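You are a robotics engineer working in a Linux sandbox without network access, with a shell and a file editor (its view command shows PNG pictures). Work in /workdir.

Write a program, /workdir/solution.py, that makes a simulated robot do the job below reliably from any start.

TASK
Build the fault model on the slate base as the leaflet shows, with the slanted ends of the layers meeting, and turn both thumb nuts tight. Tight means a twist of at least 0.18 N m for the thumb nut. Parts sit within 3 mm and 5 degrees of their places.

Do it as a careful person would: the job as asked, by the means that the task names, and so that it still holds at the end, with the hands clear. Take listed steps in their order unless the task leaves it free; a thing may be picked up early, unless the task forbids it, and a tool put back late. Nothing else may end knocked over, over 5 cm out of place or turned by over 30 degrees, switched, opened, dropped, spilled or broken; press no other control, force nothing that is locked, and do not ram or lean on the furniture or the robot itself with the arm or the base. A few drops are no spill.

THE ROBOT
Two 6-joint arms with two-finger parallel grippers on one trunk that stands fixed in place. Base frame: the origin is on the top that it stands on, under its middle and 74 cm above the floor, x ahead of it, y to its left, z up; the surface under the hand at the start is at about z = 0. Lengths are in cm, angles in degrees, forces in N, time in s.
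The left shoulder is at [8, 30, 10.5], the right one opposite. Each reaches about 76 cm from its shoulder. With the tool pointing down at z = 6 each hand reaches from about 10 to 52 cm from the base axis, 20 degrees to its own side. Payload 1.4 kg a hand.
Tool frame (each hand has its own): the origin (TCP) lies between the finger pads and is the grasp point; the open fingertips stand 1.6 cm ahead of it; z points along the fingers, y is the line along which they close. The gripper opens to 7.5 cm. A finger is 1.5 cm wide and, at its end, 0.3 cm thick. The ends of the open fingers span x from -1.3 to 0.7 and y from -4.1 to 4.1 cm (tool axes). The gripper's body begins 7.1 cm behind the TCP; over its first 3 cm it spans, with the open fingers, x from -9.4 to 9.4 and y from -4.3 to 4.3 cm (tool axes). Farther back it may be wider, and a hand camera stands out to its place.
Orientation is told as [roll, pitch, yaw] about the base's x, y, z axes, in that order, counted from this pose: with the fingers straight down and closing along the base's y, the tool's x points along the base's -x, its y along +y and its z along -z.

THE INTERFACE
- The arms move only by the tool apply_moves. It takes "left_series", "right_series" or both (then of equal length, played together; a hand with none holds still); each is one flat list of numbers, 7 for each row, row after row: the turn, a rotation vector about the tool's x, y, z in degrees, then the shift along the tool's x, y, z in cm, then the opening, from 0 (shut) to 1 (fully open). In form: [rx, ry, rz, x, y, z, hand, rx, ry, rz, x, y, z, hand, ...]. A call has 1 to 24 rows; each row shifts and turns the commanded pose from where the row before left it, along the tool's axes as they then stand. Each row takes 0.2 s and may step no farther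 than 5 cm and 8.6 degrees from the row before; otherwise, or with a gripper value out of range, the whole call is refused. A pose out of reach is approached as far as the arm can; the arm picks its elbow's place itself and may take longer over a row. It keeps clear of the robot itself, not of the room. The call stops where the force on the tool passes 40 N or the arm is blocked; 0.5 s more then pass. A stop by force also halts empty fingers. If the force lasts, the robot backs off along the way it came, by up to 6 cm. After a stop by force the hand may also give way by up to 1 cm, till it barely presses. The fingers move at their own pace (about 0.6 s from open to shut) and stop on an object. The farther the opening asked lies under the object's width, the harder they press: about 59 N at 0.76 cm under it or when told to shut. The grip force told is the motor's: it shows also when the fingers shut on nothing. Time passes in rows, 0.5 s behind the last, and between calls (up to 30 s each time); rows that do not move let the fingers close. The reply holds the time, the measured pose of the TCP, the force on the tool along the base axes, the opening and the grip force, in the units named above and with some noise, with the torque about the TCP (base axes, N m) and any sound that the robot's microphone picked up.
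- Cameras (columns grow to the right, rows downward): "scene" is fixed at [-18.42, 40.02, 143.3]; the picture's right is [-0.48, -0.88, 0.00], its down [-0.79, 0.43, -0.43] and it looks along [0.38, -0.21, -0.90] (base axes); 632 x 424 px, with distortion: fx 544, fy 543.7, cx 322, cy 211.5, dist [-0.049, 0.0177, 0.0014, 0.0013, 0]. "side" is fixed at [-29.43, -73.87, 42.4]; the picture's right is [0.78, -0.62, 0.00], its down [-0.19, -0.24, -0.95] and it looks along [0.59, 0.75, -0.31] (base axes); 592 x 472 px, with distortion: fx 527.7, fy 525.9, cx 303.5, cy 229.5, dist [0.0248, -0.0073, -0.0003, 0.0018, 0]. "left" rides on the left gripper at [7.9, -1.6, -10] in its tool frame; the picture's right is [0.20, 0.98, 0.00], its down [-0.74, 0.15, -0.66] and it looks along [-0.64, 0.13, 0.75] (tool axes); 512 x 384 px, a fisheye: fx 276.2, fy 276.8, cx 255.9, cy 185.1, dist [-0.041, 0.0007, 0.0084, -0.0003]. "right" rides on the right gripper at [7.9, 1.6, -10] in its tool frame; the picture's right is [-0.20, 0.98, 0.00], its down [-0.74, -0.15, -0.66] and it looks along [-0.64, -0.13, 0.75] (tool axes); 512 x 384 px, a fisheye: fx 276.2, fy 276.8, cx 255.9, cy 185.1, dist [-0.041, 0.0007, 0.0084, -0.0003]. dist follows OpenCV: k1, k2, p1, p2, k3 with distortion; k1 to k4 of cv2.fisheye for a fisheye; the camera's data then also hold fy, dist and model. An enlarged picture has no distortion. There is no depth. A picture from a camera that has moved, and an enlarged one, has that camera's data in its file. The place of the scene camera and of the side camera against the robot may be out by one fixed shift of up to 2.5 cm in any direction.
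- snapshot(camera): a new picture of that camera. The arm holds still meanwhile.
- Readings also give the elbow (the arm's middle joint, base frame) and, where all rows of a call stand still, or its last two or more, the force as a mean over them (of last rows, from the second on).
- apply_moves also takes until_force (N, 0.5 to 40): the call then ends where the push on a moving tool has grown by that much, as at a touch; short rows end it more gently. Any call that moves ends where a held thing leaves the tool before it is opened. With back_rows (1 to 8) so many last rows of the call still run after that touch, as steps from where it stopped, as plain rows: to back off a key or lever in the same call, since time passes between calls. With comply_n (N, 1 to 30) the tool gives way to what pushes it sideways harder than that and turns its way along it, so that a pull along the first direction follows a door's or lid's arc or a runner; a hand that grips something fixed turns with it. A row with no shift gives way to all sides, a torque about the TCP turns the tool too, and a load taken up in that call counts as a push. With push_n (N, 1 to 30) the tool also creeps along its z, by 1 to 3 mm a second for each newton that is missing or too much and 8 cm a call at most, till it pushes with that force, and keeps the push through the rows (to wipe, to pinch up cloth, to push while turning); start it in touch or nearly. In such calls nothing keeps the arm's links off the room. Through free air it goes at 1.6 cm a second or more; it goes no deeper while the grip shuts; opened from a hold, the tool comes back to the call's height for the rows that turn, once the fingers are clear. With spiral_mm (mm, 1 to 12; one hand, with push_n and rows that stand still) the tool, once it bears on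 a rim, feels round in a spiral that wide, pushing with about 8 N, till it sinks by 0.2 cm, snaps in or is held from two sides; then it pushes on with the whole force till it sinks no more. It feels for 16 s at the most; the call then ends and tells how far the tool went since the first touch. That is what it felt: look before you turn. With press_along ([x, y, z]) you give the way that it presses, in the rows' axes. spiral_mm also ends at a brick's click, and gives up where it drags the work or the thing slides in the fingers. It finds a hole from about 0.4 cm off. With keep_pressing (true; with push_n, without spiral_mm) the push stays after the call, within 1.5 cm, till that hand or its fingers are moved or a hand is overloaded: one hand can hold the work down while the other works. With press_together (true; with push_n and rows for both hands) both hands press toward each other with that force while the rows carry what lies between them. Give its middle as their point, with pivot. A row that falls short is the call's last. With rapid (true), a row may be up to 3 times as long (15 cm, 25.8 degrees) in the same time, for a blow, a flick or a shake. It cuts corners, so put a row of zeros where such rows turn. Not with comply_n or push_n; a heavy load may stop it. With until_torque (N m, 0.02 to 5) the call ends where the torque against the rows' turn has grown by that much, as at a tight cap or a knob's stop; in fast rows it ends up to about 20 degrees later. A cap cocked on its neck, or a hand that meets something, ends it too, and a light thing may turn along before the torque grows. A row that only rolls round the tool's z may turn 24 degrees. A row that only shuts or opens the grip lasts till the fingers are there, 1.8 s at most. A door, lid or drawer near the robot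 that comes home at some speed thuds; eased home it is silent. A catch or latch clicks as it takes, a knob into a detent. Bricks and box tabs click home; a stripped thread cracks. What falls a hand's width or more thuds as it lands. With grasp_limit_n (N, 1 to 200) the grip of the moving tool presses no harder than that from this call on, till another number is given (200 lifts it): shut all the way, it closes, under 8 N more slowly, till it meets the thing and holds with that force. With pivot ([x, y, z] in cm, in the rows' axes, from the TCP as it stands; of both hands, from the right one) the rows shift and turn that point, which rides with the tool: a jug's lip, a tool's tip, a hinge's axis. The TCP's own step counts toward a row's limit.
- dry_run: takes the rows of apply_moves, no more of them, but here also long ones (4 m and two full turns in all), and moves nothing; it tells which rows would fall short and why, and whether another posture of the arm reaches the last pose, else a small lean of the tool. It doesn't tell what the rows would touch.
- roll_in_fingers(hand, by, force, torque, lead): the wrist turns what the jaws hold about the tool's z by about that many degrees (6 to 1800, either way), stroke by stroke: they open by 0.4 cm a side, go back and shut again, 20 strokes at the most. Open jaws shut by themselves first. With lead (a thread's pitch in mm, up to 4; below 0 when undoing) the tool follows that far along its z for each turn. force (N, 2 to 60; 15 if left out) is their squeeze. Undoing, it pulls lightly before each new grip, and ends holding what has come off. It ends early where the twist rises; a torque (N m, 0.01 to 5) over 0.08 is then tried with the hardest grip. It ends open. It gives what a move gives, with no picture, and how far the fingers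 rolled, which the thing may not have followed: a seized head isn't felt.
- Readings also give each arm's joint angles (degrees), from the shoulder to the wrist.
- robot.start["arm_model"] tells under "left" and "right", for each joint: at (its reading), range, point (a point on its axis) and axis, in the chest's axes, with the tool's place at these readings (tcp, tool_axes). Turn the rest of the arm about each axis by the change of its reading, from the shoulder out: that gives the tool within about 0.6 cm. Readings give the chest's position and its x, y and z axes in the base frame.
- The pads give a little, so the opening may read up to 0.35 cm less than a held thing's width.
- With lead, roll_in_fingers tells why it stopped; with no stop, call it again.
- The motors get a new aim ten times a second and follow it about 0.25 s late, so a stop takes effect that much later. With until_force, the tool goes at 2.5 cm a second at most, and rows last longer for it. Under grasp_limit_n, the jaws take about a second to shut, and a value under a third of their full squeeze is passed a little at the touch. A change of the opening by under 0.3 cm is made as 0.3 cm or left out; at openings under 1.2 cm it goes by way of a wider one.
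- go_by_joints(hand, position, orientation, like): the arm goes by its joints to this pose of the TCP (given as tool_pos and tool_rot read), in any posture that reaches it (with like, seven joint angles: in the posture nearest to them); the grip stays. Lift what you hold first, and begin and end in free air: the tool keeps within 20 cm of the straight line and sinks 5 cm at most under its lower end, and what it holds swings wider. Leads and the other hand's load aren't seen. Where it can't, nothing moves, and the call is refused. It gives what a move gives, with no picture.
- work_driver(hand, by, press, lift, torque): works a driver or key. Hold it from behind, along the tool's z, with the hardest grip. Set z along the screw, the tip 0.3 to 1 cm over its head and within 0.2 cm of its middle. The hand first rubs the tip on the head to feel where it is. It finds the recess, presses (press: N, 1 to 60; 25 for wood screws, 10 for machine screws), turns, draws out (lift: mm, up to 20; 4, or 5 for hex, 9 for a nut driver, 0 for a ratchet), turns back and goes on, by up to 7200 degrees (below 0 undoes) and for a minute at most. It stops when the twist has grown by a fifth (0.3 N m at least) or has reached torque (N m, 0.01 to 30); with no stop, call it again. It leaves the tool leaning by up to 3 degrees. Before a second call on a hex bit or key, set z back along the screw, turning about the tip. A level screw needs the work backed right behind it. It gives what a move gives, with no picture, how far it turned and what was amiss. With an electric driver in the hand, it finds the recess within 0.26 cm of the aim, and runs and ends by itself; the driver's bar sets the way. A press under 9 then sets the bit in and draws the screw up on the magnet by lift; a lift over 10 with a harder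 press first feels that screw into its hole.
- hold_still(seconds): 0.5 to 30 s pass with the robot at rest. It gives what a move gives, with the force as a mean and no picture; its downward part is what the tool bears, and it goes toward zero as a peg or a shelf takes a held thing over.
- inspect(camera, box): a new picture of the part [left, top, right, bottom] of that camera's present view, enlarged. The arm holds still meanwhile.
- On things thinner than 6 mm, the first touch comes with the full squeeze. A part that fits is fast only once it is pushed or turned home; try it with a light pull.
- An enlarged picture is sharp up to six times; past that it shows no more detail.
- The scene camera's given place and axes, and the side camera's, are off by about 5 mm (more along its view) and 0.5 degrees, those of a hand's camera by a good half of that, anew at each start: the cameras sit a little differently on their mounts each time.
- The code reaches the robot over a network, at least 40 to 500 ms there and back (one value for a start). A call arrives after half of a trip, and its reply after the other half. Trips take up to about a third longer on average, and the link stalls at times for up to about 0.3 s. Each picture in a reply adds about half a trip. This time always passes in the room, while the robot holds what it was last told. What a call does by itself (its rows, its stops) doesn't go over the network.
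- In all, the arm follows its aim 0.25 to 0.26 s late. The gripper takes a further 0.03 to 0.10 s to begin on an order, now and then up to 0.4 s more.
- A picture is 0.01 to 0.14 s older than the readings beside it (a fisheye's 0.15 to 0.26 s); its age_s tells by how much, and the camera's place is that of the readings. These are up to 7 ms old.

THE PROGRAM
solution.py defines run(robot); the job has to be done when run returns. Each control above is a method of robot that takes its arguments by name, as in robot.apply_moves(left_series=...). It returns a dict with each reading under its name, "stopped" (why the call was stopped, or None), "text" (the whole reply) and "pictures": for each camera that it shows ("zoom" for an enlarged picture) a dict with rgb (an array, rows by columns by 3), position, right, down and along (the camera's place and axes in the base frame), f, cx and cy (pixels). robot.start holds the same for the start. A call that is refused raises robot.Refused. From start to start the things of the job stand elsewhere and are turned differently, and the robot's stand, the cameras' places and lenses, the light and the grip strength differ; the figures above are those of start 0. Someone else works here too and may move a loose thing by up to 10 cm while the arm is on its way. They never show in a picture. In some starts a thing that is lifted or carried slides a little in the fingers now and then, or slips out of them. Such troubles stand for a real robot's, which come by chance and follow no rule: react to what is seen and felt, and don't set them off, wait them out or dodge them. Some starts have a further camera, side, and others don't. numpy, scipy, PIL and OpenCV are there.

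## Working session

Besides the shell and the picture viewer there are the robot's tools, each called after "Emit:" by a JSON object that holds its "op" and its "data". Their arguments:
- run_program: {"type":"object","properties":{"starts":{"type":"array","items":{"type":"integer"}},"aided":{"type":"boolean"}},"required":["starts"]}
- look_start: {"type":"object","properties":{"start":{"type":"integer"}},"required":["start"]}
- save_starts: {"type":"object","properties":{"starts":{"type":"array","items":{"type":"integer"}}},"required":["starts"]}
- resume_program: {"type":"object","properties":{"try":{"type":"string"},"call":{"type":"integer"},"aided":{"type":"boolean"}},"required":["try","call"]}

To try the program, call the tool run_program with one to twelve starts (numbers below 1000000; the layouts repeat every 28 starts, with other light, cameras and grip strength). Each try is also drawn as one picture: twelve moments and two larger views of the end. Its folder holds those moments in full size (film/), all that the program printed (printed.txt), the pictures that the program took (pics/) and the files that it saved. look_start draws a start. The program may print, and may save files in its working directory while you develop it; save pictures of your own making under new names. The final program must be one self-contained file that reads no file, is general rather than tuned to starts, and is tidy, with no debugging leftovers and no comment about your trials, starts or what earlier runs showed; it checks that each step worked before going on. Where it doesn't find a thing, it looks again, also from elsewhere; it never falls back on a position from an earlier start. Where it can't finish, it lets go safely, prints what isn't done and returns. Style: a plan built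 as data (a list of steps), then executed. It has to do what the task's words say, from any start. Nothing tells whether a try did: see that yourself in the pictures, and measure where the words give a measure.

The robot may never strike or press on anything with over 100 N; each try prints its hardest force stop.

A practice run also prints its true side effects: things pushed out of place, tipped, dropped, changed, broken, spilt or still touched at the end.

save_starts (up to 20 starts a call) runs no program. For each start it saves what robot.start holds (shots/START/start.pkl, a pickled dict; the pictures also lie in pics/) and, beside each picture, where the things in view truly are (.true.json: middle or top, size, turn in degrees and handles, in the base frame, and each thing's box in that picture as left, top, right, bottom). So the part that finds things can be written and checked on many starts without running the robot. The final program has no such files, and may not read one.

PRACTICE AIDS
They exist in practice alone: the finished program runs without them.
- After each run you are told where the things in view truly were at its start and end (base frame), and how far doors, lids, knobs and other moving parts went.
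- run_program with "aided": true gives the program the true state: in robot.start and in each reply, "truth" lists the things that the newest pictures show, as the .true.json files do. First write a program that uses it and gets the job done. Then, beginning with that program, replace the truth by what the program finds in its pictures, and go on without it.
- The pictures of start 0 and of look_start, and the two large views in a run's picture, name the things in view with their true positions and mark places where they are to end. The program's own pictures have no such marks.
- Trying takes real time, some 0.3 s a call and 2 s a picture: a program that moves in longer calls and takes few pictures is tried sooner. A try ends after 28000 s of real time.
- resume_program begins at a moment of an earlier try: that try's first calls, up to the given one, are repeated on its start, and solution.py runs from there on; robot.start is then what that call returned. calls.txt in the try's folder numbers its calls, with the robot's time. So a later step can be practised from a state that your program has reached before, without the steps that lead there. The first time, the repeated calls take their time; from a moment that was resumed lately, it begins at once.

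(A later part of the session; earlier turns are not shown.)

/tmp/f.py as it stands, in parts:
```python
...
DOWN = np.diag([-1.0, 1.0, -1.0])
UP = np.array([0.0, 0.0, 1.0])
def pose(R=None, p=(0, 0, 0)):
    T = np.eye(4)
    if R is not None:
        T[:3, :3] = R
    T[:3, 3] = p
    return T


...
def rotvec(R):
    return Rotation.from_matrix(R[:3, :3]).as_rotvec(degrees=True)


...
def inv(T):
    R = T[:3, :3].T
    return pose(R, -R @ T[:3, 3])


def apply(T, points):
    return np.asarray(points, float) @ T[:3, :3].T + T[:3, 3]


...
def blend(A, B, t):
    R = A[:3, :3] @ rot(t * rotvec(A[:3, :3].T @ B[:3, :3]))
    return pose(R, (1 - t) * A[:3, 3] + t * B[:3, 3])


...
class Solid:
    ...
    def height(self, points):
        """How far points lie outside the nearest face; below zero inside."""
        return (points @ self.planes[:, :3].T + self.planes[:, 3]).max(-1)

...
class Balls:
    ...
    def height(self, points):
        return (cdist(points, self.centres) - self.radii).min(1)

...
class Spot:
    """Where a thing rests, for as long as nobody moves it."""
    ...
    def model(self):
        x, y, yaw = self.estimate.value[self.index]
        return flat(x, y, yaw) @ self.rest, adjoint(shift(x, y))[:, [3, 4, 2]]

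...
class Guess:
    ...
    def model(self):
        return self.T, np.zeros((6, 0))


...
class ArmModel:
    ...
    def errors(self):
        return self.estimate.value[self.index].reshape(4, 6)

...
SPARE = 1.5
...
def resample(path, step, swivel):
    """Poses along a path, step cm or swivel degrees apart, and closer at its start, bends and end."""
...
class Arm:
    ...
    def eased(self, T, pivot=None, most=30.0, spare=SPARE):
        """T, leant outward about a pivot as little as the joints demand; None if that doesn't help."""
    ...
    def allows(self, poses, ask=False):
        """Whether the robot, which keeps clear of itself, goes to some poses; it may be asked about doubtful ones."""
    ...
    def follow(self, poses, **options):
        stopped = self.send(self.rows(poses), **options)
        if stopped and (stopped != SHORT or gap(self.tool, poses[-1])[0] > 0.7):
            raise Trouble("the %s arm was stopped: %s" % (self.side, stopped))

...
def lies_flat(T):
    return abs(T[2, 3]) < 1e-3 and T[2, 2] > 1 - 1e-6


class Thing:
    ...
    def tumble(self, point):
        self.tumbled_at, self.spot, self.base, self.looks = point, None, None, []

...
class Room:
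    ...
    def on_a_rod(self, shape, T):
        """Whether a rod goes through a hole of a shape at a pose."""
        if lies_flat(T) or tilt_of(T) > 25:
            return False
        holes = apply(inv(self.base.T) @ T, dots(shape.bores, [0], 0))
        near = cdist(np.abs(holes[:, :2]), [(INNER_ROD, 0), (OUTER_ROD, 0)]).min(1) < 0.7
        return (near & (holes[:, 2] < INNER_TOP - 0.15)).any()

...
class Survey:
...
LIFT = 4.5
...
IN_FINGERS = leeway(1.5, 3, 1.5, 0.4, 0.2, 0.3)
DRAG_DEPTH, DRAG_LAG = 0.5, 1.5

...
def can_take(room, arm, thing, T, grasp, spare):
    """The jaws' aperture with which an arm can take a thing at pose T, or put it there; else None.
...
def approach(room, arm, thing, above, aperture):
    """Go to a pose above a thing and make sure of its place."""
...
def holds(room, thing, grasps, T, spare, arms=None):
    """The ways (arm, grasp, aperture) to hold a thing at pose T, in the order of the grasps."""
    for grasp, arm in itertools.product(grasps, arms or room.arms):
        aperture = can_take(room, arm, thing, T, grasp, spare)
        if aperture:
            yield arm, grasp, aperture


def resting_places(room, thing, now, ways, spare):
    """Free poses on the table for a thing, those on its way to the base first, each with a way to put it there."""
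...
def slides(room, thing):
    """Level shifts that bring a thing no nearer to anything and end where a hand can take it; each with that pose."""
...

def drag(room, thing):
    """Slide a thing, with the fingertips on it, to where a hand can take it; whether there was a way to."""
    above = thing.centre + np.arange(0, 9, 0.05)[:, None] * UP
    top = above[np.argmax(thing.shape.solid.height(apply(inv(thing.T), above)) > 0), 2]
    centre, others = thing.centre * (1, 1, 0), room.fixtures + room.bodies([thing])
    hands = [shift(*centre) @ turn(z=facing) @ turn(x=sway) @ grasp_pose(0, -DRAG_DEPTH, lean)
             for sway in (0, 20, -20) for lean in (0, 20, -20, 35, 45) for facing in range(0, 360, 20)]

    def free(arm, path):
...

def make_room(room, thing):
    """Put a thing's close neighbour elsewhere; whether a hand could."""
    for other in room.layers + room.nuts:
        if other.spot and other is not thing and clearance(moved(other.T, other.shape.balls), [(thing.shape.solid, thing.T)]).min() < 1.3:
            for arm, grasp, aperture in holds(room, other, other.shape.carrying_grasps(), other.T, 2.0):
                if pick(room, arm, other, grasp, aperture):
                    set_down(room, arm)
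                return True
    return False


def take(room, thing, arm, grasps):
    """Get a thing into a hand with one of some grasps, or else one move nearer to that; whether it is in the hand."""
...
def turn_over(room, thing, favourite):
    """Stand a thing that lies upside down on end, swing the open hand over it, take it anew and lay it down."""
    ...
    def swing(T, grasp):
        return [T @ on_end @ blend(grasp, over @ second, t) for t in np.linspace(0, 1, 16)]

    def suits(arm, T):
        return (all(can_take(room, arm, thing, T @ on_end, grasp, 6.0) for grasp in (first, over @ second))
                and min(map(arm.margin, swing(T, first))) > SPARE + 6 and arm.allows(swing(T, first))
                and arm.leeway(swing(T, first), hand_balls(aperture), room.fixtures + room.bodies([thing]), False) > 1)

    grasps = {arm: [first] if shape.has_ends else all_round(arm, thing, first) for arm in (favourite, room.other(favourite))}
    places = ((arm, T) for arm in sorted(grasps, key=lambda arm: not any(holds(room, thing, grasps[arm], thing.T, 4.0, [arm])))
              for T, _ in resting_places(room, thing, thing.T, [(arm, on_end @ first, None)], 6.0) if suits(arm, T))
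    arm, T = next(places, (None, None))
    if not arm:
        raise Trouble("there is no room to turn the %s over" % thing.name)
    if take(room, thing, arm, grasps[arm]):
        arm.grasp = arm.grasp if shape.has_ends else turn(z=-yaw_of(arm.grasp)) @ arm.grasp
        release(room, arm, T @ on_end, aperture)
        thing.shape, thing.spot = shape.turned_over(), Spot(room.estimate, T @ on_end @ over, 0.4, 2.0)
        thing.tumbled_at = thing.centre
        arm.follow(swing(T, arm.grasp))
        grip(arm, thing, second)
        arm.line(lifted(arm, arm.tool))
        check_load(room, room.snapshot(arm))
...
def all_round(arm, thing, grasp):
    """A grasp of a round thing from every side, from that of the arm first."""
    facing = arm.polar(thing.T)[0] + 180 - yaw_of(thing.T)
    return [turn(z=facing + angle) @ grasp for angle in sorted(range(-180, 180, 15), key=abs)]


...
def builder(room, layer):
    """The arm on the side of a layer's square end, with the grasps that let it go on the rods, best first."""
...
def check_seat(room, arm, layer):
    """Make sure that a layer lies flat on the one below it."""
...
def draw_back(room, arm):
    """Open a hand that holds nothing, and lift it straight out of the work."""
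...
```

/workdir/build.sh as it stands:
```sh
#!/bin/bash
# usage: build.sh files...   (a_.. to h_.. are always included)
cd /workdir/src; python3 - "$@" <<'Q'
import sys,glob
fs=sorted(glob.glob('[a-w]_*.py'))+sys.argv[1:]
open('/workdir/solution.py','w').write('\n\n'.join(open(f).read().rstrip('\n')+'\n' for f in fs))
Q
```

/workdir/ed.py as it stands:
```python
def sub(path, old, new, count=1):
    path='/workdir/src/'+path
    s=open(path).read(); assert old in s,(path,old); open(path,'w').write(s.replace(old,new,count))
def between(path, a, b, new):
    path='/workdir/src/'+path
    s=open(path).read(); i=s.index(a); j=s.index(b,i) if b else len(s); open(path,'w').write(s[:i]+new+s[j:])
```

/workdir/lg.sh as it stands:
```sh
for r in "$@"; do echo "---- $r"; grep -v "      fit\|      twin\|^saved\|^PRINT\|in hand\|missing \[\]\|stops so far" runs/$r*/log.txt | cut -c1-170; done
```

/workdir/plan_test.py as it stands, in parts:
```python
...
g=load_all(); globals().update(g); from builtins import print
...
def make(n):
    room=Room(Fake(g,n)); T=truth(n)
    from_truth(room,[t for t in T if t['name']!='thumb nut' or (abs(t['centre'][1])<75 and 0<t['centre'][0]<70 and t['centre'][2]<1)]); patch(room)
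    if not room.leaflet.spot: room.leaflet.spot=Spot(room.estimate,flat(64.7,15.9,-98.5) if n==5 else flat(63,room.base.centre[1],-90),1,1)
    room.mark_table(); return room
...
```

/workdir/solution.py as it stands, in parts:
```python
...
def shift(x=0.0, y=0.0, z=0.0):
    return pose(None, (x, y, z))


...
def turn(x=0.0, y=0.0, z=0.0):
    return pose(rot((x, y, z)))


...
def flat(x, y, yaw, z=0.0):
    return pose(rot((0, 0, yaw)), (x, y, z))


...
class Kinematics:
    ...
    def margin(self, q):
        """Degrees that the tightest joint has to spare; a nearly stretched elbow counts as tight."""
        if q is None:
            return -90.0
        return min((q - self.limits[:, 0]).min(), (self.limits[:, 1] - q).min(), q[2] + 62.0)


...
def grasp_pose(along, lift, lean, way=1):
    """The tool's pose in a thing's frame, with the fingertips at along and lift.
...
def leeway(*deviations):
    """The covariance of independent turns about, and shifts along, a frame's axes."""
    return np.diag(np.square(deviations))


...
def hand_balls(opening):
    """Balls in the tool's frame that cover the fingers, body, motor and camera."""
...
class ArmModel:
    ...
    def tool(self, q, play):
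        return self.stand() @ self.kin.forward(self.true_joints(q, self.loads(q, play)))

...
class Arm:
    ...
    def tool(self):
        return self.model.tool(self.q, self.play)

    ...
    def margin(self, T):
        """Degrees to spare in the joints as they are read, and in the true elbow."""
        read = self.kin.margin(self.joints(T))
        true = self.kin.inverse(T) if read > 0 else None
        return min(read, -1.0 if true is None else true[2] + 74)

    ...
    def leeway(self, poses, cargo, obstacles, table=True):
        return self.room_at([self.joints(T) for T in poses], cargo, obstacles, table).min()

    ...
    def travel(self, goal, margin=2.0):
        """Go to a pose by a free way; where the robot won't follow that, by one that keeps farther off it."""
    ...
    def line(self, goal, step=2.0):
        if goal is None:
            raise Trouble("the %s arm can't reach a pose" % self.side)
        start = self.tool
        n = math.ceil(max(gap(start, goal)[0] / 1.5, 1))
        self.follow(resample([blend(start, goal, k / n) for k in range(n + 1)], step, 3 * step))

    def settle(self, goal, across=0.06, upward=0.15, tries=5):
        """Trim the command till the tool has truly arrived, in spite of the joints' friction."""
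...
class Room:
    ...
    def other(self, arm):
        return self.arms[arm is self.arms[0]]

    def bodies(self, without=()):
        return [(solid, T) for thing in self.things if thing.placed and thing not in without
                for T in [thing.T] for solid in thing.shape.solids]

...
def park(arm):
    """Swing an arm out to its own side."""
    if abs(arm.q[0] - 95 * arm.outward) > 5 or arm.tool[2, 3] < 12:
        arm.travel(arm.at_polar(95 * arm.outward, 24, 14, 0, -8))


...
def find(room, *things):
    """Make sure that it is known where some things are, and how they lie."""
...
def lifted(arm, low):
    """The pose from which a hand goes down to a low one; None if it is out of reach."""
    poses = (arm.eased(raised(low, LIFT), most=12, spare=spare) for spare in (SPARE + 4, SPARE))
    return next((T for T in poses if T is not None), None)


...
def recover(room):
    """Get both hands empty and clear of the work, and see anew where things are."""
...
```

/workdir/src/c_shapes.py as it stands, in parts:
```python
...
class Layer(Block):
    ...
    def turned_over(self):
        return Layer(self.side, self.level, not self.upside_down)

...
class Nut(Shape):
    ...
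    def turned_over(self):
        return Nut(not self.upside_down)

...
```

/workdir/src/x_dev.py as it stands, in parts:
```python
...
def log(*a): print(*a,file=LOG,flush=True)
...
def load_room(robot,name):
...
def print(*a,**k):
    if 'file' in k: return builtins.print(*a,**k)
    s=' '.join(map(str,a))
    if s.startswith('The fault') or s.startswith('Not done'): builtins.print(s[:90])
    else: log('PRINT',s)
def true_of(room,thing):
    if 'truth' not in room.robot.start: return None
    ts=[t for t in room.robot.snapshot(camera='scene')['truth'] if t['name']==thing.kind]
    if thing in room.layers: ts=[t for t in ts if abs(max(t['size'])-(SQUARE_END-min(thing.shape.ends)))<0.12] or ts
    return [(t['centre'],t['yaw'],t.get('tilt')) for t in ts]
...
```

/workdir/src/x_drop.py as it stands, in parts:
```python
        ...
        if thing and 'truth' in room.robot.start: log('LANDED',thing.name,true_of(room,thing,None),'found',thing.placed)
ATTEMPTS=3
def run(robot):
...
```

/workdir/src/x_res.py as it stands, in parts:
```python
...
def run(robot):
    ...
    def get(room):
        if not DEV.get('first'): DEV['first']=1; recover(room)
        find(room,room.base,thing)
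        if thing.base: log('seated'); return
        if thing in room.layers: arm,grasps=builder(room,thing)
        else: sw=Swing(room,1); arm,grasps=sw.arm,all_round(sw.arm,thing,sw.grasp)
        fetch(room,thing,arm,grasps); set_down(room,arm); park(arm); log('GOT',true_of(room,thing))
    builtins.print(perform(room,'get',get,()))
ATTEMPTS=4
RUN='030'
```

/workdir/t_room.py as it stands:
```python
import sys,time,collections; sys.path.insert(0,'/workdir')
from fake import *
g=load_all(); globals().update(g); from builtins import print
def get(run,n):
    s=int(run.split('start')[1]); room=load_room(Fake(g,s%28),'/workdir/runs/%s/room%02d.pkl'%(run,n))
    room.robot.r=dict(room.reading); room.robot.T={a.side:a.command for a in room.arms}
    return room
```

Emit:
{"op": "resume_program", "data": {"try": "030_start131", "call": 97, "aided": true}}

```text
start 131: the program ran to its end; ended at 523 s after 185 calls; force stops 0; side effects: none; picture: runs/035_start131/film.png
truly, at the start (base frame, cm): slate base middle [36.8, -3.1, 6.7], turned -85.0 degrees; pink layer middle [29.1, 20.2, 1.2], turned -94.0 degrees; red layer middle [18.9, -45.5, 0.8], turned -103.0 degrees; black layer middle [50.5, 29.8, 0.7], turned 99.0 degrees; blue layer middle [23.3, -32.1, 0.8], turned -163.0 degrees; cream layer middle [40.3, 48.1, 1.0], turned -48.0 degrees; green layer middle [42.7, -27.9, 0.7], turned 113.0 degrees; red layer middle [21.2, -5.8, 0.8], turned -76.0 degrees; black layer middle [52.1, 45.6, 0.7], turned -52.0 degrees; blue layer middle [57.0, -33.6, 0.8], turned -113.0 degrees; cream layer middle [18.2, 24.4, 1.0], turned -85.0 degrees; yellow layer middle [40.1, -41.2, 1.2], turned -75.0 degrees; green layer middle [41.8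, 23.3, 0.7], turned -96.0 degrees; thumb nut middle [25.9, -14.8, 0.7], turned -174.0 degrees; thumb nut middle [49.3, 7.4, 0.7], turned -7.0 degrees; leaflet middle [63.7, -0.4, 13.3], turned -90.0 degrees
truly, at the end (base frame, cm): slate base middle [36.8, -3.1, 6.7], turned -85.0 degrees; pink layer middle [21.1, 9.0, 1.2], turned -104.0 degrees; red layer middle [18.9, -45.5, 0.8], turned -103.0 degrees; black layer middle [50.5, 29.8, 0.7], turned 99.0 degrees; blue layer middle [23.3, -32.1, 0.8], turned -163.0 degrees; cream layer middle [40.3, 48.1, 1.0], turned -48.0 degrees; green layer middle [42.7, -27.9, 0.7], turned 113.0 degrees; red layer middle [21.2, -5.8, 0.8], turned -76.0 degrees; black layer middle [52.1, 45.6, 0.7], turned -52.0 degrees; blue layer middle [57.0, -33.6, 0.8], turned -113.0 degrees; cream layer middle [18.2, 24.4, 1.0], turned -85.0 degrees; yellow layer middle [40.1, -41.2, 1.2], turned -75.0 degrees; green layer middle [41.8, 23.3, 0.7], turned -96.0 degrees; thumb nut middle [25.9, -14.8, 0.7], turned -174.0 degrees; thumb nut middle [44.2, 15.1, 0.7], turned -11.0 degrees
True
```

Emit:
{"op": "resume_program", "data": {"try": "030_start131", "call": 418, "aided": true}}

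```text
start 131: the program ran to its end; ended at 567 s after 10 calls; force stops 0; side effects: none; picture: runs/036_start131/film.png
truly, at the start (base frame, cm): slate base middle [36.8, -3.1, 6.7], turned -85.0 degrees; pink layer middle [29.1, 20.2, 1.2], turned -94.0 degrees; red layer middle [18.9, -45.5, 0.8], turned -103.0 degrees; black layer middle [50.5, 29.8, 0.7], turned 99.0 degrees; blue layer middle [23.3, -32.1, 0.8], turned -163.0 degrees; cream layer middle [40.3, 48.1, 1.0], turned -48.0 degrees; green layer middle [42.7, -27.9, 0.7], turned 113.0 degrees; red layer middle [21.2, -5.8, 0.8], turned -76.0 degrees; black layer middle [52.1, 45.6, 0.7], turned -52.0 degrees; blue layer middle [57.0, -33.6, 0.8], turned -113.0 degrees; cream layer middle [18.2, 24.4, 1.0], turned -85.0 degrees; yellow layer middle [40.1, -41.2, 1.2], turned -75.0 degrees; green layer middle [41.8, 23.3, 0.7], turned -96.0 degrees; thumb nut middle [25.9, -14.8, 0.7], turned -174.0 degrees; thumb nut middle [49.3, 7.4, 0.7], turned -7.0 degrees; leaflet middle [63.7, -0.4, 13.3], turned -90.0 degrees
truly, at the end (base frame, cm): slate base middle [36.8, -3.1, 6.7], turned -85.0 degrees; pink layer middle [51.8, 3.3, 2.0], turned -96.0 degrees; red layer middle [36.3, 1.6, 11.2], turned -86.0 degrees; black layer middle [50.5, 29.8, 0.7], turned 99.0 degrees; blue layer middle [23.3, -32.1, 0.8], turned -163.0 degrees; cream layer middle [40.3, 48.1, 1.0], turned -48.0 degrees; green layer middle [42.7, -27.9, 0.7], turned 113.0 degrees; red layer middle [21.2, -5.8, 0.8], turned -76.0 degrees; black layer middle [52.1, 45.6, 0.7], turned -52.0 degrees; blue layer middle [57.0, -33.6, 0.8], turned -113.0 degrees; cream layer middle [18.2, 24.4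, 1.0], turned -85.0 degrees; yellow layer middle [40.1, -41.2, 1.2], turned -75.0 degrees; green layer middle [41.8, 23.3, 0.7], turned -96.0 degrees; thumb nut middle [25.9, -14.8, 0.7], turned -174.0 degrees; thumb nut middle [49.3, 7.4, 0.7], turned -7.0 degrees
True
```

Emit:
{"op": "resume_program", "data": {"try": "030_start116", "call": 562, "aided": true}}

```text
start 116: the program ran to its end; ended at 1301 s after 155 calls; force stops 0; side effects: none; picture: runs/037_start116/film.png
truly, at the start (base frame, cm): slate base middle [40.4, 14.2, 6.7], turned -92.0 degrees; pink layer middle [25.2, 47.0, 1.2], turned 5.0 degrees; red layer middle [32.7, -25.1, 0.8], turned 152.0 degrees; black layer middle [49.4, 61.6, 0.7], turned 162.0 degrees; blue layer middle [26.0, -2.3, 0.8], turned -145.0 degrees; cream layer middle [25.7, 70.8, 1.0], turned -56.0 degrees; green layer middle [39.6, -6.3, 0.7], turned 12.0 degrees; red layer middle [12.2, -7.3, 0.8], turned -161.0 degrees; black layer middle [10.3, 52.2, 0.7], turned 174.0 degrees; blue layer middle [47.7, -22.3, 0.8], turned -9.0 degrees; cream layer middle [24.6, 34.3, 1.0], turned -123.0 degrees; yellow layer middle [25.2, 16.9, 1.2], turned 54.0 degrees; green layer middle [42.1, 46.0, 0.7], turned -92.0 degrees; thumb nut middle [11.4, 46.1, 0.7], turned 84.0 degrees; thumb nut middle [13.4, 8.1, 0.7], turned 39.0 degrees; leaflet middle [58.9, 32.6, 13.3], turned -86.0 degrees
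truly, at the end (base frame, cm): slate base middle [40.4, 14.2, 6.7], turned -92.0 degrees; pink layer middle [40.6, 18.3, 3.4], turned -92.0 degrees; red layer middle [40.6, 18.9, 5.4], turned -92.0 degrees; black layer middle [40.6, 19.2, 6.9], turned -92.0 degrees; blue layer middle [40.6, 19.5, 8.3], turned -92.0 degrees; cream layer middle [40.6, 19.9, 10.1], turned -92.0 degrees; green layer middle [40.6, 20.4, 11.8], turned -93.0 degrees; red layer middle [27.2, 3.1, 0.8], turned -101.0 degrees; black layer middle [10.3, 52.2, 0.7], turned 174.0 degrees; blue layer middle [47.7, -22.3, 0.8], turned -9.0 degrees; cream layer middle [24.6, 34.3, 1.0], turned -123.0 degrees; yellow layer middle [25.2, 16.9, 1.2], turned 54.0 degrees; green layer middle [42.3, 46.4, 0.7], turned -92.0 degrees; thumb nut middle [11.4, 46.1, 0.7], turned 84.0 degrees; thumb nut middle [13.4, 8.1, 0.7], turned 39.0 degrees
True
```

```bash
cd /workdir && ./lg.sh 034 035 036 037
```

```text
---- 034
CASE ['/workdir/runs/030_start120/room06.pkl'] left pink layer [([27.0, 27.1, 2.4], -121.0, 156)]
== get 0 227.3 real 243
    make out left pink layer [30.1 29.5  1.2] 1.32/0.96U [27.31 27.08  2.33] 24
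    look [0.77 0.91]
    look [0.73 0.95]
  lies left pink layer [27.3  27.03  2.36] 58 24 upside down true [([27.0, 27.1, 2.4], -121.0, 156)]
TROUBLE 258.1 there is no room to turn the left pink layer over
== get 1 261.6 real 291
    look [0.78 0.91]
    look [0.74 0.96]
  lies left pink layer [27.29 27.02  2.33] 59 23 upside down true [([27.0, 27.1, 2.4], -121.0, 156)]
TROUBLE 288.9 there is no room to turn the left pink layer over
== get 2 292.7 real 333
    look [0.76 0.91]
    look [0.74 0.95]
  lies left pink layer [27.29 27.    2.31] 58 23 upside down true [([27.0, 27.1, 2.4], -121.0, 156)]
TROUBLE 318.5 there is no room to turn the left pink layer over
== get 3 322.4 real 374
    look [0.77 0.91]
    look [0.73 0.96]
  lies left pink layer [27.29 27.01  2.31] 58 23 upside down true [([27.0, 27.1, 2.4], -121.0, 156)]
  turn over left pink layer left [47.78 22.92] -102
  bring left pink layer left final 4.0 8.0 [27.29 27.01  2.31] 58 -> [33.35 46.96] -72
    look [0.78 0.99]
    look [0.76 1.02]
  lies left pink layer [33.04 48.05  1.2 ] -72 0 upside down true [([32.8, 48.0, 1.2], 109.0, 180)]
  turn over left pink layer right [24.76 -6.8 ] -47
  bring left pink layer left final 4.0 5.0 [33.04 48.05  1.2 ] -72 -> [ 20.88 -16.09] -97
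  turn over left pink layer right [24.76 -6.8 ] -47
    look [0.95 0.75]
    look [0.98 0.78]
  lies left pink layer [24.23 -5.88  1.2 ] 74 0  true [([24.0, -5.8, 1.2], -106.0, 0)]
GOT [([23.9, -6.1, 1.2], -105.0, 0)]
---- 035
CASE ['/workdir/runs/030_start131/room06.pkl'] left pink layer [([51.8, 3.3, 2.0], -96.0, 24)]
== get 0 151.3 real 160
    make out left pink layer [51.8  3.6  1.2] 1.30/0.92 [51.91  3.4   2.1 ] 25
    look [0.87 0.69]
    look [0.99 0.67]
  lies left pink layer [51.85  3.48  1.99] 84 24  true [([51.8, 3.3, 2.0], -96.0, 24)]
  drag left pink layer left [-2.52  3.11  0.  ] [ -6.98 -19.18 -39.59]
    look [0.53 0.58]
    look [0.52 0.54]
    look [0.56 0.45]
    look [0.55 0.53]
TROUBLE 248.1 the left pink layer can't be made out
== get 1 251.9 real 294
    make out left pink layer [51.1  0.8  1.2] 1.31/0.93 [51.8   3.9   2.11] 23
    look [0.88 0.72]
    look [1.   0.69]
  lies left pink layer [51.76  4.05  1.97] 84 23  true [([51.7, 3.7, 2.0], -97.0, 23)]
  drag left pink layer left [-2.5   3.12  0.  ] [-10.47 -18.13 -59.37]
    look [0.55 0.58]
    look [0.51 0.57]
    look [0.51 0.5 ]
    look [0.41 0.46]
TROUBLE 347.6 the left pink layer can't be made out
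== get 2 350.8 real 428
    make out left pink layer [51.8  6.4  1.2] 1.31/0.93 [51.13  5.11  2.06] 23
    look [0.92 0.69]
    look [0.94 0.73]
  lies left pink layer [51.23  4.94  1.95] 82 22  true [([51.0, 4.9, 2.0], -98.0, 23)]
  drag left pink layer left [-5.42  7.19  0.  ] [-10.47 -18.13 -59.37]
    look [0.49 0.47]
    look [0.53 0.56]
    look [0.96 0.74]
    look [0.95 0.75]
  lies left pink layer [47.16 10.88  1.83] 75 17  true [([47.1, 10.7, 1.8], -105.0, 18)]
  bring left pink layer right final 4.0 8.0 [47.16 10.88  1.83] 75 -> [21.28 10.06] 75
    gone thumb nut 0.004905509
    candidate thumb nut 1.0 [44.5 15.5] 0
    identify thumb nut 0.94/0.491 0.94/0.491
    look [1.03 0.81]
    look [0.96 0.76]
  lies left pink layer [21.01  9.36  1.2 ] 76 0  true [([21.1, 9.2, 1.2], -104.0, 0)]
GOT [([21.1, 9.0, 1.2], -104.0, 0)]
---- 036
CASE ['/workdir/runs/030_start131/room10.pkl'] left red layer [([36.3, 1.6, 11.2], -86.0, 5)]
== get 0 551.5 real 418
    candidate pink layer 0.87 [51.2  4. ] -90
    identify left pink layer 0.61/0.024
    candidate pink layer 0.5 [51.2 -0.8] 80
    identify left pink layer 0.57/0.023
    candidate pink layer 0.46 [51.2  8.8] -90
    identify left pink layer 0.62/0.011
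   missing ['left pink layer']
seated
---- 037
CASE ['/workdir/runs/030_start116/room18.pkl'] right red layer [([37.3, 7.9, 3.0], -101.0, 0)]
== get 0 928.7 real 1216
    make out right red layer [37.1   6.4   2.95] 1.35/0.98 [37.49  7.55  2.26] 0
    look [1.06 0.78]
  lies right red layer [37.28  7.83  2.83] -101 0  true [([37.3, 7.9, 3.0], -101.0, 0)]
  drag right red layer left [-8.84  1.71  0.  ] [  27.82    4.91 -157.8 ]
    look [0. 0.]
    look [0.29 0.28]
    look [0.3  0.27]
    look [0.08 0.1 ]
TROUBLE 1028.1 the right red layer can't be made out
== get 1 1031.3 real 1346
    make out right red layer [37.8   9.2   2.95] 1.37/0.98 [37.22  7.67  2.41] 0
    look [1.05 0.79]
  lies right red layer [37.05  7.88  2.84] -101 0  true [([37.1, 7.9, 3.0], -101.0, 0)]
  drag right red layer left [-7.45 -5.05  0.  ] [  27.82    4.91 -157.8 ]
    look [0.07 0.04]
    look [0.35 0.3 ]
    look [0.04 0.07]
    look [0.25 0.26]
TROUBLE 1161.4 the right red layer can't be made out
== get 2 1165.8 real 1499
    make out right red layer [35.    8.5   2.95] 1.36/0.98 [36.85  7.35  2.33] 0
    look [1.07 0.79]
  lies right red layer [36.66  7.48  2.81] -100 0  true [([36.7, 7.6, 3.0], -100.0, 0)]
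  bring right red layer right final 2.0 8.0 [36.66  7.48  2.81] -100 -> [27.16  3.89] -100
    look [1.02 0.73]
  lies right red layer [27.16  3.1   0.8 ] -100 0  true [([27.3, 3.3, 0.8], -100.0, 0)]
GOT [([27.2, 3.1, 0.8], -101.0, 0)]
```

```bash
cd /workdir && cat > src/x_exp13.py <<'E'
def run(robot):
    room=load_room(robot,'/workdir/runs/030_start116/room18.pkl'); thing=room.layers[6]; recover(room); find(room,thing)
    arm=room.arms[0]
    for thing,sway,lean,d,depth in ((room.layers[9],20,0,(0,4,0),.5),(room.layers[9],0,20,(0,-4,0),.5),(room.layers[9],0,40,(0,4,0),.5),(room.layers[9],0,-20,(0,-4,0),.5),(room.layers[10],0,0,(-4,0,0),.5),(thing,0,45,(0,-3,0),.5),(thing,0,45,(-3,0,0),1.0)):
        try:
            c=np.array(true_of(room,thing)[0][0]); d=np.array(d,float)
            ok=[(arm.leeway([T,shift(*d)@T],hand_balls(0.0),room.fixtures+room.bodies([thing]),False),arm.margin(T),k,arm,T) for k,(arm,f) in enumerate(itertools.product(room.arms,range(0,360,15))) for T in [flat(c[0],c[1],f,c[2]+thing.shape.top/2)@turn(x=sway)@grasp_pose(0,0,lean)] if min(arm.margin(T),arm.margin(shift(*d)@T))>6]
            _,_,_,arm,start=max(ok,key=lambda o:min(o[0],1)+o[1]/100)
            log('TRY',thing.name,sway,lean,d,true_of(room,thing),_)
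            park(room.other(arm)); arm.aperture=0.0; arm.travel(lifted(arm,start)); arm.line(shift(z=0.5)@start); arm.settle(shift(z=0.5)@start,0.2,0.2); log(' free',room.reading[arm.side+'_force'])
            arm.line(shift(z=-depth)@start); log(' pressed',arm.tool[:3,3]-start[:3,3],room.reading[arm.side+'_force'])
            arm.line(shift(*d)@shift(z=-depth)@start,1.0)
            log(' dragged',arm.tool[:3,3]-start[:3,3],room.reading[arm.side+'_force'])
            arm.line(lifted(arm,shift(*d)@start)); park(arm); log('  moved',np.array(true_of(room,thing)[0][0])-c)
        except Exception: log(traceback.format_exc()[-200:])
E
./build.sh x_dev.py x_exp13.py && python3 -c "
import ast;ast.parse(open('solution.py').read());print('ok')"; for r in 034_start120 035_start131 037_start116; do mkdir -p keep/$r; cp -r runs/$r/pics runs/$r/calls.txt keep/$r/; done
```

```text
ok
```

Emit:
{"op": "resume_program", "data": {"try": "030_start116", "call": 562, "aided": true}}

```text
start 116: the program ran to its end; ended at 1096 s after 88 calls; force stops 0; side effects: none; picture: runs/038_start116/film.png
truly, at the start (base frame, cm): slate base middle [40.4, 14.2, 6.7], turned -92.0 degrees; pink layer middle [25.2, 47.0, 1.2], turned 5.0 degrees; red layer middle [32.7, -25.1, 0.8], turned 152.0 degrees; black layer middle [49.4, 61.6, 0.7], turned 162.0 degrees; blue layer middle [26.0, -2.3, 0.8], turned -145.0 degrees; cream layer middle [25.7, 70.8, 1.0], turned -56.0 degrees; green layer middle [39.6, -6.3, 0.7], turned 12.0 degrees; red layer middle [12.2, -7.3, 0.8], turned -161.0 degrees; black layer middle [10.3, 52.2, 0.7], turned 174.0 degrees; blue layer middle [47.7, -22.3, 0.8], turned -9.0 degrees; cream layer middle [24.6, 34.3, 1.0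], turned -123.0 degrees; yellow layer middle [25.2, 16.9, 1.2], turned 54.0 degrees; green layer middle [42.1, 46.0, 0.7], turned -92.0 degrees; thumb nut middle [11.4, 46.1, 0.7], turned 84.0 degrees; thumb nut middle [13.4, 8.1, 0.7], turned 39.0 degrees; leaflet middle [58.9, 32.6, 13.3], turned -86.0 degrees
truly, at the end (base frame, cm): slate base middle [40.4, 14.2, 6.7], turned -92.0 degrees; pink layer middle [40.6, 18.3, 3.4], turned -92.0 degrees; red layer middle [40.6, 18.9, 5.4], turned -92.0 degrees; black layer middle [40.6, 19.2, 6.9], turned -92.0 degrees; blue layer middle [40.6, 19.5, 8.3], turned -92.0 degrees; cream layer middle [40.6, 19.9, 10.1], turned -92.0 degrees; green layer middle [40.6, 20.4, 11.8], turned -93.0 degrees; red layer middle [37.3, 7.9, 3.0], turned -101.0 degrees; black layer middle [10.3, 52.2, 0.7], turned 174.0 degrees; blue layer middle [47.7, -22.3, 0.8], turned -9.0 degrees; cream layer middle [25.6, 36.0, 1.0], turned -120.0 degrees; yellow layer middle [23.3, 16.4, 1.2], turned 54.0 degrees; green layer middle [42.3, 46.4, 0.7], turned -92.0 degrees; thumb nut middle [11.4, 46.1, 0.7], turned 84.0 degrees; thumb nut middle [13.4, 8.1, 0.7], turned 39.0 degrees
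```

```bash
cd /workdir && ./lg.sh 038
```

```text
---- 038
    make out right red layer [37.1   6.4   2.95] 1.34/0.98 [37.49  7.55  2.26] 0
    look [1.06 0.78]
  lies right red layer [37.25  7.82  2.84] -101 0  true [([37.3, 7.9, 3.0], -101.0, 0)]
TRY right cream layer 20 0 [0. 4. 0.] [([24.6, 34.3, 1.0], -123.0, 0)] 15
 free [-0.7, -0.4, -0.7]
 pressed [ 0.07  0.   -0.  ] [-0.6, 1.9, 5.1]
 dragged [-0.02  3.04 -0.03] [-0.4, -2.4, 1.5]
  moved [0.  2.5 0. ]
TRY right cream layer 0 20 [ 0. -4.  0.] [([24.6, 36.8, 1.0], -122.0, 0)] 17
 free [0.0, -0.8, 0.3]
 pressed [ 0.15 -0.03 -0.06] [-1.9, 0.2, 5.7]
 dragged [ 0.7  -3.25 -0.04] [0.2, 2.5, 2.0]
  moved [ 0.5 -2.4  0. ]
TRY right cream layer 0 40 [0. 4. 0.] [([25.1, 34.4, 1.0], -122.0, 0)] 17
 free [0.8, 0.2, 0.4]
 pressed [ 0.04 -0.1  -0.06] [-0.5, -1.7, 5.6]
 dragged [ 0.35  4.   -0.26] [0.9, -2.2, 0.9]
  moved [0.5 3.7 0. ]
TRY right cream layer 0 -20 [ 0. -4.  0.] [([25.6, 38.1, 1.0], -120.0, 0)] 6
 free [0.3, -0.4, 1.1]
 pressed [ 0.02  0.01 -0.04] [-0.2, -1.1, 4.8]
 dragged [-0.03 -3.28 -0.06] [-0.3, 1.9, 1.9]
  moved [ 0.  -2.1  0. ]
TRY right yellow layer 0 0 [-4.  0.  0.] [([25.2, 16.9, 1.2], 54.0, 0)] 14
 free [1.2, 0.3, 0.8]
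 pressed [ 0.04  0.12 -0.07] [-0.3, 0.7, 7.8]
 dragged [-3.03 -0.53 -0.03] [1.7, -0.1, 3.4]
  moved [-1.9 -0.5  0. ]
TRY right red layer 0 45 [ 0. -3.  0.] [([37.3, 7.9, 3.0], -101.0, 0)] 38
 free [-0.3, -0.2, 0.8]
 pressed [ 0.22  0.15 -0.15] [-0.4, 0.1, 0.8]
 dragged [ 0.18 -2.42 -0.11] [0.5, 1.7, 1.0]
  moved [0. 0. 0.]
TRY right red layer 0 45 [-3.  0.  0.] [([37.3, 7.9, 3.0], -101.0, 0)] 38
 free [-1.3, -1.7, -0.4]
 pressed [ 0.27  0.34 -0.18] [-0.5, 0.4, 1.9]
 dragged [-2.39  0.39 -0.52] [0.4, 2.0, 1.1]
  moved [0. 0. 0.]
```

```bash
cd /workdir && cat > /tmp/t10.py <<'E'
exec(open('/workdir/t_room.py').read())
room=get('030_start120',6); arm=room.arms[0]
print(arm.kin.limits, arm.model.errors()[0])
for th in (room.layers[0],room.layers[5],room.nuts[0]):
  shape=th.shape.turned_over(); middle=shape.middle[0]
  on_end = shift(middle, 0, shape.solid.corners[:, 0].max()) @ turn(y=90); over = shift(z=shape.top) @ turn(x=180)
  for a,b in ((-41,49),):
    first, second = grasp_pose(middle + 0.45, 0.35, a), grasp_pose(middle, 0.35, b, -1)
    print(th.name,a,b); print('   ',*['%4d'%h for h in range(-180,180,15)])
    for r in range(12,54,4):
        row=[]
        for h in range(-180,180,15):
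            T=flat(arm.kin.foot[0]+r,arm.kin.foot[1],h)@shift(-middle)
            row.append(min(arm.margin(T@on_end@blend(first,over@second,t)) for t in np.linspace(0,1,7)))
        print('%3d'%r,*['%4d'%m if m>0 else '   .' for m in row])
for name,G in (('first',first),('second',second)):
    print(name)
    for r in range(12,54,4): print('%3d'%r,*['%4d'%m if m>0 else '   .' for h in range(-180,180,15) for m in [arm.margin(flat(arm.kin.foot[0]+r,arm.kin.foot[1],h)@G)]])
E
python3 /tmp/t10.py
```

```text
[[-173.  148.]
 [ -88.  118.]
 [ -88.   85.]
 [-178.   -2.]
 [ -88.   88.]
 [-118.  118.]] [ 0.09  0.08  0.5   3.94  0.55 -0.55]
left pink layer -41 49
    -180 -165 -150 -135 -120 -105  -90  -75  -60  -45  -30  -15    0   15   30   45   60   75   90  105  120  135  150  165
 12    .    .    .    .    .    .    .    .    .    .    .    .    .    .    .    .    .    .    .    .    .    .    .    .
 16    2    4    5    7    .    .    .    .    .    .    .    .    .    .    .    .    .    .    .    .    .    7    5    4
 20    0    1    2    5    8    .    .    .    .    .    .    .    .    .    .    .    .    .    .    .    9    5    2    1
 24    .    .    .    2    7    4    .    .    .    .    .    .    .    .    .    .    .    .    .    5    7    2    .    .
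 28    .    .    .    .    4   11    .    .    .    .    .    .    .    .    .    .    .    .    .   11    4    .    .    .
 32    .    .    .    .    .    8    .    .    .    .    .    .    .    .    .    .    .    .    .    9    0    .    .    .
 36    .    .    .    .    .    4    0    .    .    .    .    .    .    .    .    .    .    .    0    5    .    .    .    .
 40    .    .    .    .    .    .    2    .    .    .    .    .    .    .    .    .    .    .    3    .    .    .    .    .
 44    .    .    .    .    .    .    0    .    .    .    .    .    .    .    .    .    .    .    0    .    .    .    .    .
 48    .    .    .    .    .    .    .    .    .    .    .    .    .    .    .    .    .    .    .    .    .    .    .    .
 52    .    .    .    .    .    .    .    .    .    .    .    .    .    .    .    .    .    .    .    .    .    .    .    .
left green layer -41 49
    -180 -165 -150 -135 -120 -105  -90  -75  -60  -45  -30  -15    0   15   30   45   60   75   90  105  120  135  150  165
 12    .    .    .    .    .    .    .    .    .    .    .    .    .    .    .    .    .    .    .    .    .    .    .    .
 16    .    8    9   11    .    .    .    .    .    .    .    .    .    .    .    .    .    .    .    .    .   11    9    8
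 20    3    4    5    8   12    .    .    .    .    .    .    .    .    .    .    .    .    .    .    .   12    8    5    4
 24    .    .    1    5    9    4    .    .    .    .    .    .    .    .    .    .    .    .    .    5   10    5    1    .
 28    .    .    .    0    6   11    .    .    .    .    .    .    .    .    .    .    .    .    .   11    6    0    .    .
 32    .    .    .    .    1   11    .    .    .    .    .    .    .    .    .    .    .    .    .   11    2    .    .    .
 36    .    .    .    .    .    7    0    .    .    .    .    .    .    .    .    .    .    .    0    7    .    .    .    .
 40    .    .    .    .    .    0    2    .    .    .    .    .    .    .    .    .    .    .    3    1    .    .    .    .
 44    .    .    .    .    .    .    4    .    .    .    .    .    .    .    .    .    .    .    4    .    .    .    .    .
 48    .    .    .    .    .    .    .    .    .    .    .    .    .    .    .    .    .    .    .    .    .    .    .    .
 52    .    .    .    .    .    .    .    .    .    .    .    .    .    .    .    .    .    .    .    .    .    .    .    .
thumb nut -41 49
    -180 -165 -150 -135 -120 -105  -90  -75  -60  -45  -30  -15    0   15   30   45   60   75   90  105  120  135  150  165
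 12    .    .    .    .    .    .    .    .    .    .    .    .    .    .    .    .    .    .    .    .    .    .    .    .
 16    .    9   12   12    .    .    .    .    .    .    .    .    .    .    .    .    .    .    .    .    .   12   13    9
 20    5    7   11   14   13    .    .    .    .    .    .    .    .    .    .    .    .    .    .    .   13   15   12    7
 24    3    4    7   10   16    4    .    .    .    .    .    .    .    .    .    .    .    .    .    4   16   11    7    4
 28    .    .    1    5   12   11    .    .    .    .    .    .    .    .    .    .    .    .    .   11   12    6    1    .
 32    .    .    .    .    7   16    .    .    .    .    .    .    .    .    .    .    .    .    .   16    7    .    .    .
 36    .    .    .    .    0   12    0    .    .    .    .    .    .    .    .    .    .    .    0   13    1    .    .    .
 40    .    .    .    .    .    6    2    .    .    .    .    .    .    .    .    .    .    .    3    7    .    .    .    .
 44    .    .    .    .    .    .    4    .    .    .    .    .    .    .    .    .    .    .    5    .    .    .    .    .
 48    .    .    .    .    .    .    3    .    .    .    .    .    .    .    .    .    .    .    2    .    .    .    .    .
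 52    .    .    .    .    .    .    .    .    .    .    .    .    .    .    .    .    .    .    .    .    .    .    .    .
first
 12   19   19   20   21   23   25   27   25   20   15   10    6    .    6    9   14   19   25   28   26   23   21   20   19
 16   15   15   16   19   22   25   29   29   21   14    7    2    .    2    6   13   20   28   30   26   22   19   17   15
 20   10   10   12   15   19   25   30   33   24   15    6    .    .    .    5   14   23   33   31   25   20   16   12   11
 24    4    5    7   11   16   23   31   39   28   17    2    .    .    .    1   17   28   39   31   23   17   11    7    5
 28    .    .    1    6   13   21   30   42   34   14    .    .    .    .    .   13   33   42   31   21   13    6    1    .
 32    .    .    .    0    8   17   29   42   27    6    .    .    .    .    .    6   27   43   29   18    8    0    .    .
 36    .    .    .    .    1   13   26   41   22    1    .    .    .    .    .    1   22   41   27   13    1    .    .    .
 40    .    .    .    .    .    7   23   38   18    .    .    .    .    .    .    .   18   38   23    7    .    .    .    .
 44    .    .    .    .    .    .   17   35   15    .    .    .    .    .    .    .   15   35   18    .    .    .    .    .
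 48    .    .    .    .    .    .    9   32   12    .    .    .    .    .    .    .   13   33   10    .    .    .    .    .
 52    .    .    .    .    .    .    .   26   10    .    .    .    .    .    .    .   10   27    .    .    .    .    .    .
second
 12    .    .    .    .    .    .    .    .    .    .    .    .    .    .    .    .    .    .    .    .    .    .    .    .
 16    .    .    .    .    .    .    .    .    1   17   12    9    .    8   12   17    2    .    .    .    .    .    .    .
 20    .    .    .    .    .    .    .    .   17   18   11    7    5    6   11   18   17    .    .    .    .    .    .    .
 24    .    .    .    .    .    .    .    7   28   21   13    8    6    8   13   21   28    7    .    .    .    .    .    .
 28    .    .    .    .    .    .    .   13   35   26   18   12   10   12   17   25   36   13    .    .    .    .    .    .
 32    .    .    .    .    .    .    .   18   39   32   24   18   17   18   23   31   40   18    .    .    .    .    .    .
 36    .    .    .    .    .    .    2   22   40   39   31   26   24   25   31   39   40   22    1    .    .    .    .    .
 40    .    .    .    .    .    .    4   25   40   47   39   34   32   34   39   47   41   25    4    .    .    .    .    .
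 44    .    .    .    .    .    .    6   28   41   48   48   43   41   43   48   48   41   27    6    .    .    .    .    .
 48    .    .    .    .    .    .    4   30   41   48   58   53   51   52   58   49   42   29    5    .    .    .    .    .
 52    .    .    .    .    .    .    .   24   41   49   60   63   61   63   61   50   42   25    .    .    .    .    .    .
```

```bash
cd /workdir && python3 - <<'E'
from ed import *
between('j_skills.py','def drag(room','def make_room','''def drag_paths(room, thing):
    """Ways to slide a thing with the fingertips pressed on it: the arm, its path and the thing's last pose."""
    above = thing.centre + np.arange(0, 9, 0.05)[:, None] * UP
    top = above[np.argmax(thing.shape.solid.height(apply(inv(thing.T), above)) > 0)]
    others, fall = room.fixtures + room.bodies([thing]), (top[2] - thing.shape.top) * UP

    def free(arm, path):
        touching = [shift(z=DRAG_DEPTH) @ T for T in path]
        return (min(map(arm.margin, path + touching + [lifted(arm, T) for T in (touching[0], touching[-1])])) >= SPARE
                and arm.leeway(touching, hand_balls(0.0), others, False) > 0.5 and arm.allows(path, True))

    starts = [(arm, shift(*top) @ turn(z=facing) @ turn(x=sway) @ grasp_pose(0, -DRAG_DEPTH - abs(lean) / 80, lean))
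              for sway, lean, facing, arm in itertools.product((0, 20, -20), (0, 20, -20, 40), range(0, 360, 20), room.arms)]
    starts = [(arm, start) for arm, start in starts if arm.margin(start) > SPARE + 2 and free(arm, [start])]
    for slide, goal in slides(room, thing) if starts and not room.on_a_rod(thing.shape, thing.T) else ():
        shares = [*np.linspace(0, 1, 6), 1 + DRAG_LAG / np.linalg.norm(slide)]
        for arm, start in starts:
            path = [shift(*t * slide - min(t, 1) * fall) @ start for t in shares]
            if free(arm, path):
                yield arm, path, goal


def drag(room, thing):
    """Slide a thing to where a hand can take it; whether there was a way to."""
    for arm, path, goal in drag_paths(room, thing):
        log("  drag", thing.name, arm.side, (path[-2] - path[0])[:3, 3], rotvec(path[0][:3, :3] @ DOWN))  # dev
        planned = thing.centre
        approach(room, arm, thing, lifted(arm, shift(z=DRAG_DEPTH) @ path[0]), 0.0)
        if np.linalg.norm(thing.centre - planned) < 1:
            arm.follow(resample([arm.tool, *shift(*thing.centre - planned) @ path], 1.0, 3.0))
            if lies_flat(thing.T):
                thing.spot = Spot(room.estimate, shift(*(arm.tool - path[-2])[:2, 3]) @ goal, 1.2, 6.0)
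            else:
                thing.tumble(arm.tool[:3, 3])
            arm.line(arm.eased(shift(z=LIFT) @ arm.tool))
            log("   dragged", arm.tool[:3, 3], true_of(room, thing))  # dev
        return True
    return False


''')
sub('j_skills.py','DRAG_DEPTH, DRAG_LAG = 0.5, 1.5','DRAG_DEPTH, DRAG_LAG = 1.1, 2.5')
between('j_skills.py','    def suits(arm, T):','    if not arm:','''    def suits(arm, T, spare):
        return (all(can_take(room, arm, thing, T @ on_end, grasp, spare) for grasp in (first, over @ second))
                and min(map(arm.margin, swing(T, first))) > SPARE + spare and arm.allows(swing(T, first))
                and arm.leeway(swing(T, first), hand_balls(aperture), room.fixtures + room.bodies([thing]), False) > 1)

    def grasps(arm):
        return [first] if shape.has_ends else all_round(arm, thing, first)

    arms = [favourite, room.other(favourite)]
    arms.sort(key=lambda arm: not any(holds(room, thing, grasps(arm), thing.T, 4.0, [arm])))
    places = ((arm, T) for spare in (5.0, 2.0) for arm in arms
              for T, _ in resting_places(room, thing, thing.T, [(arm, on_end @ first, None)], spare)
              if suits(arm, T, spare))
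    arm, T = next(places, (None, None))
''')
sub('j_skills.py','take(room, thing, arm, grasps[arm])','take(room, thing, arm, grasps(arm))')
sub('x_res.py',"if thing.base: log('seated'); return","if thing.base: log('seated'); check_seat(room,builder(room,thing)[0],thing); return")
sub('x_res.py','ATTEMPTS=4','ATTEMPTS=3')
E
python3 final.py /tmp/f.py | head -2; ./build.sh x_dev.py x_res.py
cat > t_over.py <<'E'
"""Every thing of some layouts upside down, on the fake robot."""
__name__='x'; exec(open('/workdir/plan_test.py').read())
def ex(room,thing): thing.tumbled_at=None
g['examine']=ex
for n in map(int,sys.argv[1:]):
    room=make(n); t0=time.time(); out=[]
    for arm in room.arms: draw_back(room,arm)
    for arm in room.arms: park(arm)
    for l in room.layers+room.nuts:
        if not l.spot: continue
        if l in room.nuts or room.layers.index(l) in (0,1,5,10):
            l.shape=l.shape.turned_over(); p=room.picks
            try:
                while l.shape.upside_down and room.picks<p+6: turn_over(room,l,room.arms[n%2])
                out.append(room.picks-p)
            except Exception as e: out.append(str(e)); log(traceback.format_exc())
        for a in room.arms: a.load=None; draw_back(room,a); park(a)
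        if l in room.layers: l.spot=None; l.base,l.seat=room.base,l.shape.seat
    print(n,round(time.time()-t0),out,flush=True)
E
timeout 500 python3 t_over.py 8 3 19 24 0 11
```

```text
undefined set() 
unused {None, '_'} 
8 27 [2, 1, 2, 2, 1, 1]
3 22 [2, 3, 1, 2, 1, 1]
19 32 [3, 1, 2, 1, 1, 1]
24 63 [3, 6, 1, 2, 2, 1]
0 32 [2, 1, 2, 2, 1, 1]
11 27 [2, 2, 2, 2, 1, 1]
```

Emit:
{"op": "resume_program", "data": {"try": "030_start116", "call": 562, "aided": true}}

```text
start 116: the program ran to its end; ended at 1386 s after 201 calls; force stops 0; side effects: none; picture: runs/039_start116/film.png
truly, at the start (base frame, cm): slate base middle [40.4, 14.2, 6.7], turned -92.0 degrees; pink layer middle [25.2, 47.0, 1.2], turned 5.0 degrees; red layer middle [32.7, -25.1, 0.8], turned 152.0 degrees; black layer middle [49.4, 61.6, 0.7], turned 162.0 degrees; blue layer middle [26.0, -2.3, 0.8], turned -145.0 degrees; cream layer middle [25.7, 70.8, 1.0], turned -56.0 degrees; green layer middle [39.6, -6.3, 0.7], turned 12.0 degrees; red layer middle [12.2, -7.3, 0.8], turned -161.0 degrees; black layer middle [10.3, 52.2, 0.7], turned 174.0 degrees; blue layer middle [47.7, -22.3, 0.8], turned -9.0 degrees; cream layer middle [24.6, 34.3, 1.0], turned -123.0 degrees; yellow layer middle [25.2, 16.9, 1.2], turned 54.0 degrees; green layer middle [42.1, 46.0, 0.7], turned -92.0 degrees; thumb nut middle [11.4, 46.1, 0.7], turned 84.0 degrees; thumb nut middle [13.4, 8.1, 0.7], turned 39.0 degrees; leaflet middle [58.9, 32.6, 13.3], turned -86.0 degrees
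truly, at the end (base frame, cm): slate base middle [40.4, 14.2, 6.7], turned -92.0 degrees; pink layer middle [40.6, 18.3, 3.4], turned -92.0 degrees; red layer middle [40.6, 18.9, 5.4], turned -92.0 degrees; black layer middle [40.6, 19.2, 6.9], turned -92.0 degrees; blue layer middle [40.6, 19.5, 8.3], turned -92.0 degrees; cream layer middle [40.6, 19.9, 10.1], turned -92.0 degrees; green layer middle [40.6, 20.4, 11.8], turned -93.0 degrees; red layer middle [24.1, 0.1, 0.8], turned 155.0 degrees; black layer middle [10.3, 52.2, 0.7], turned 174.0 degrees; blue layer middle [47.7, -22.3, 0.8], turned -9.0 degrees; cream layer middle [24.6, 34.3, 1.0], turned -123.0 degrees; yellow layer middle [25.2, 16.9, 1.2], turned 54.0 degrees; green layer middle [42.3, 46.4, 0.7], turned -92.0 degrees; thumb nut middle [11.4, 46.1, 0.7], turned 84.0 degrees; thumb nut middle [13.4, 8.1, 0.7], turned 39.0 degrees
True
```

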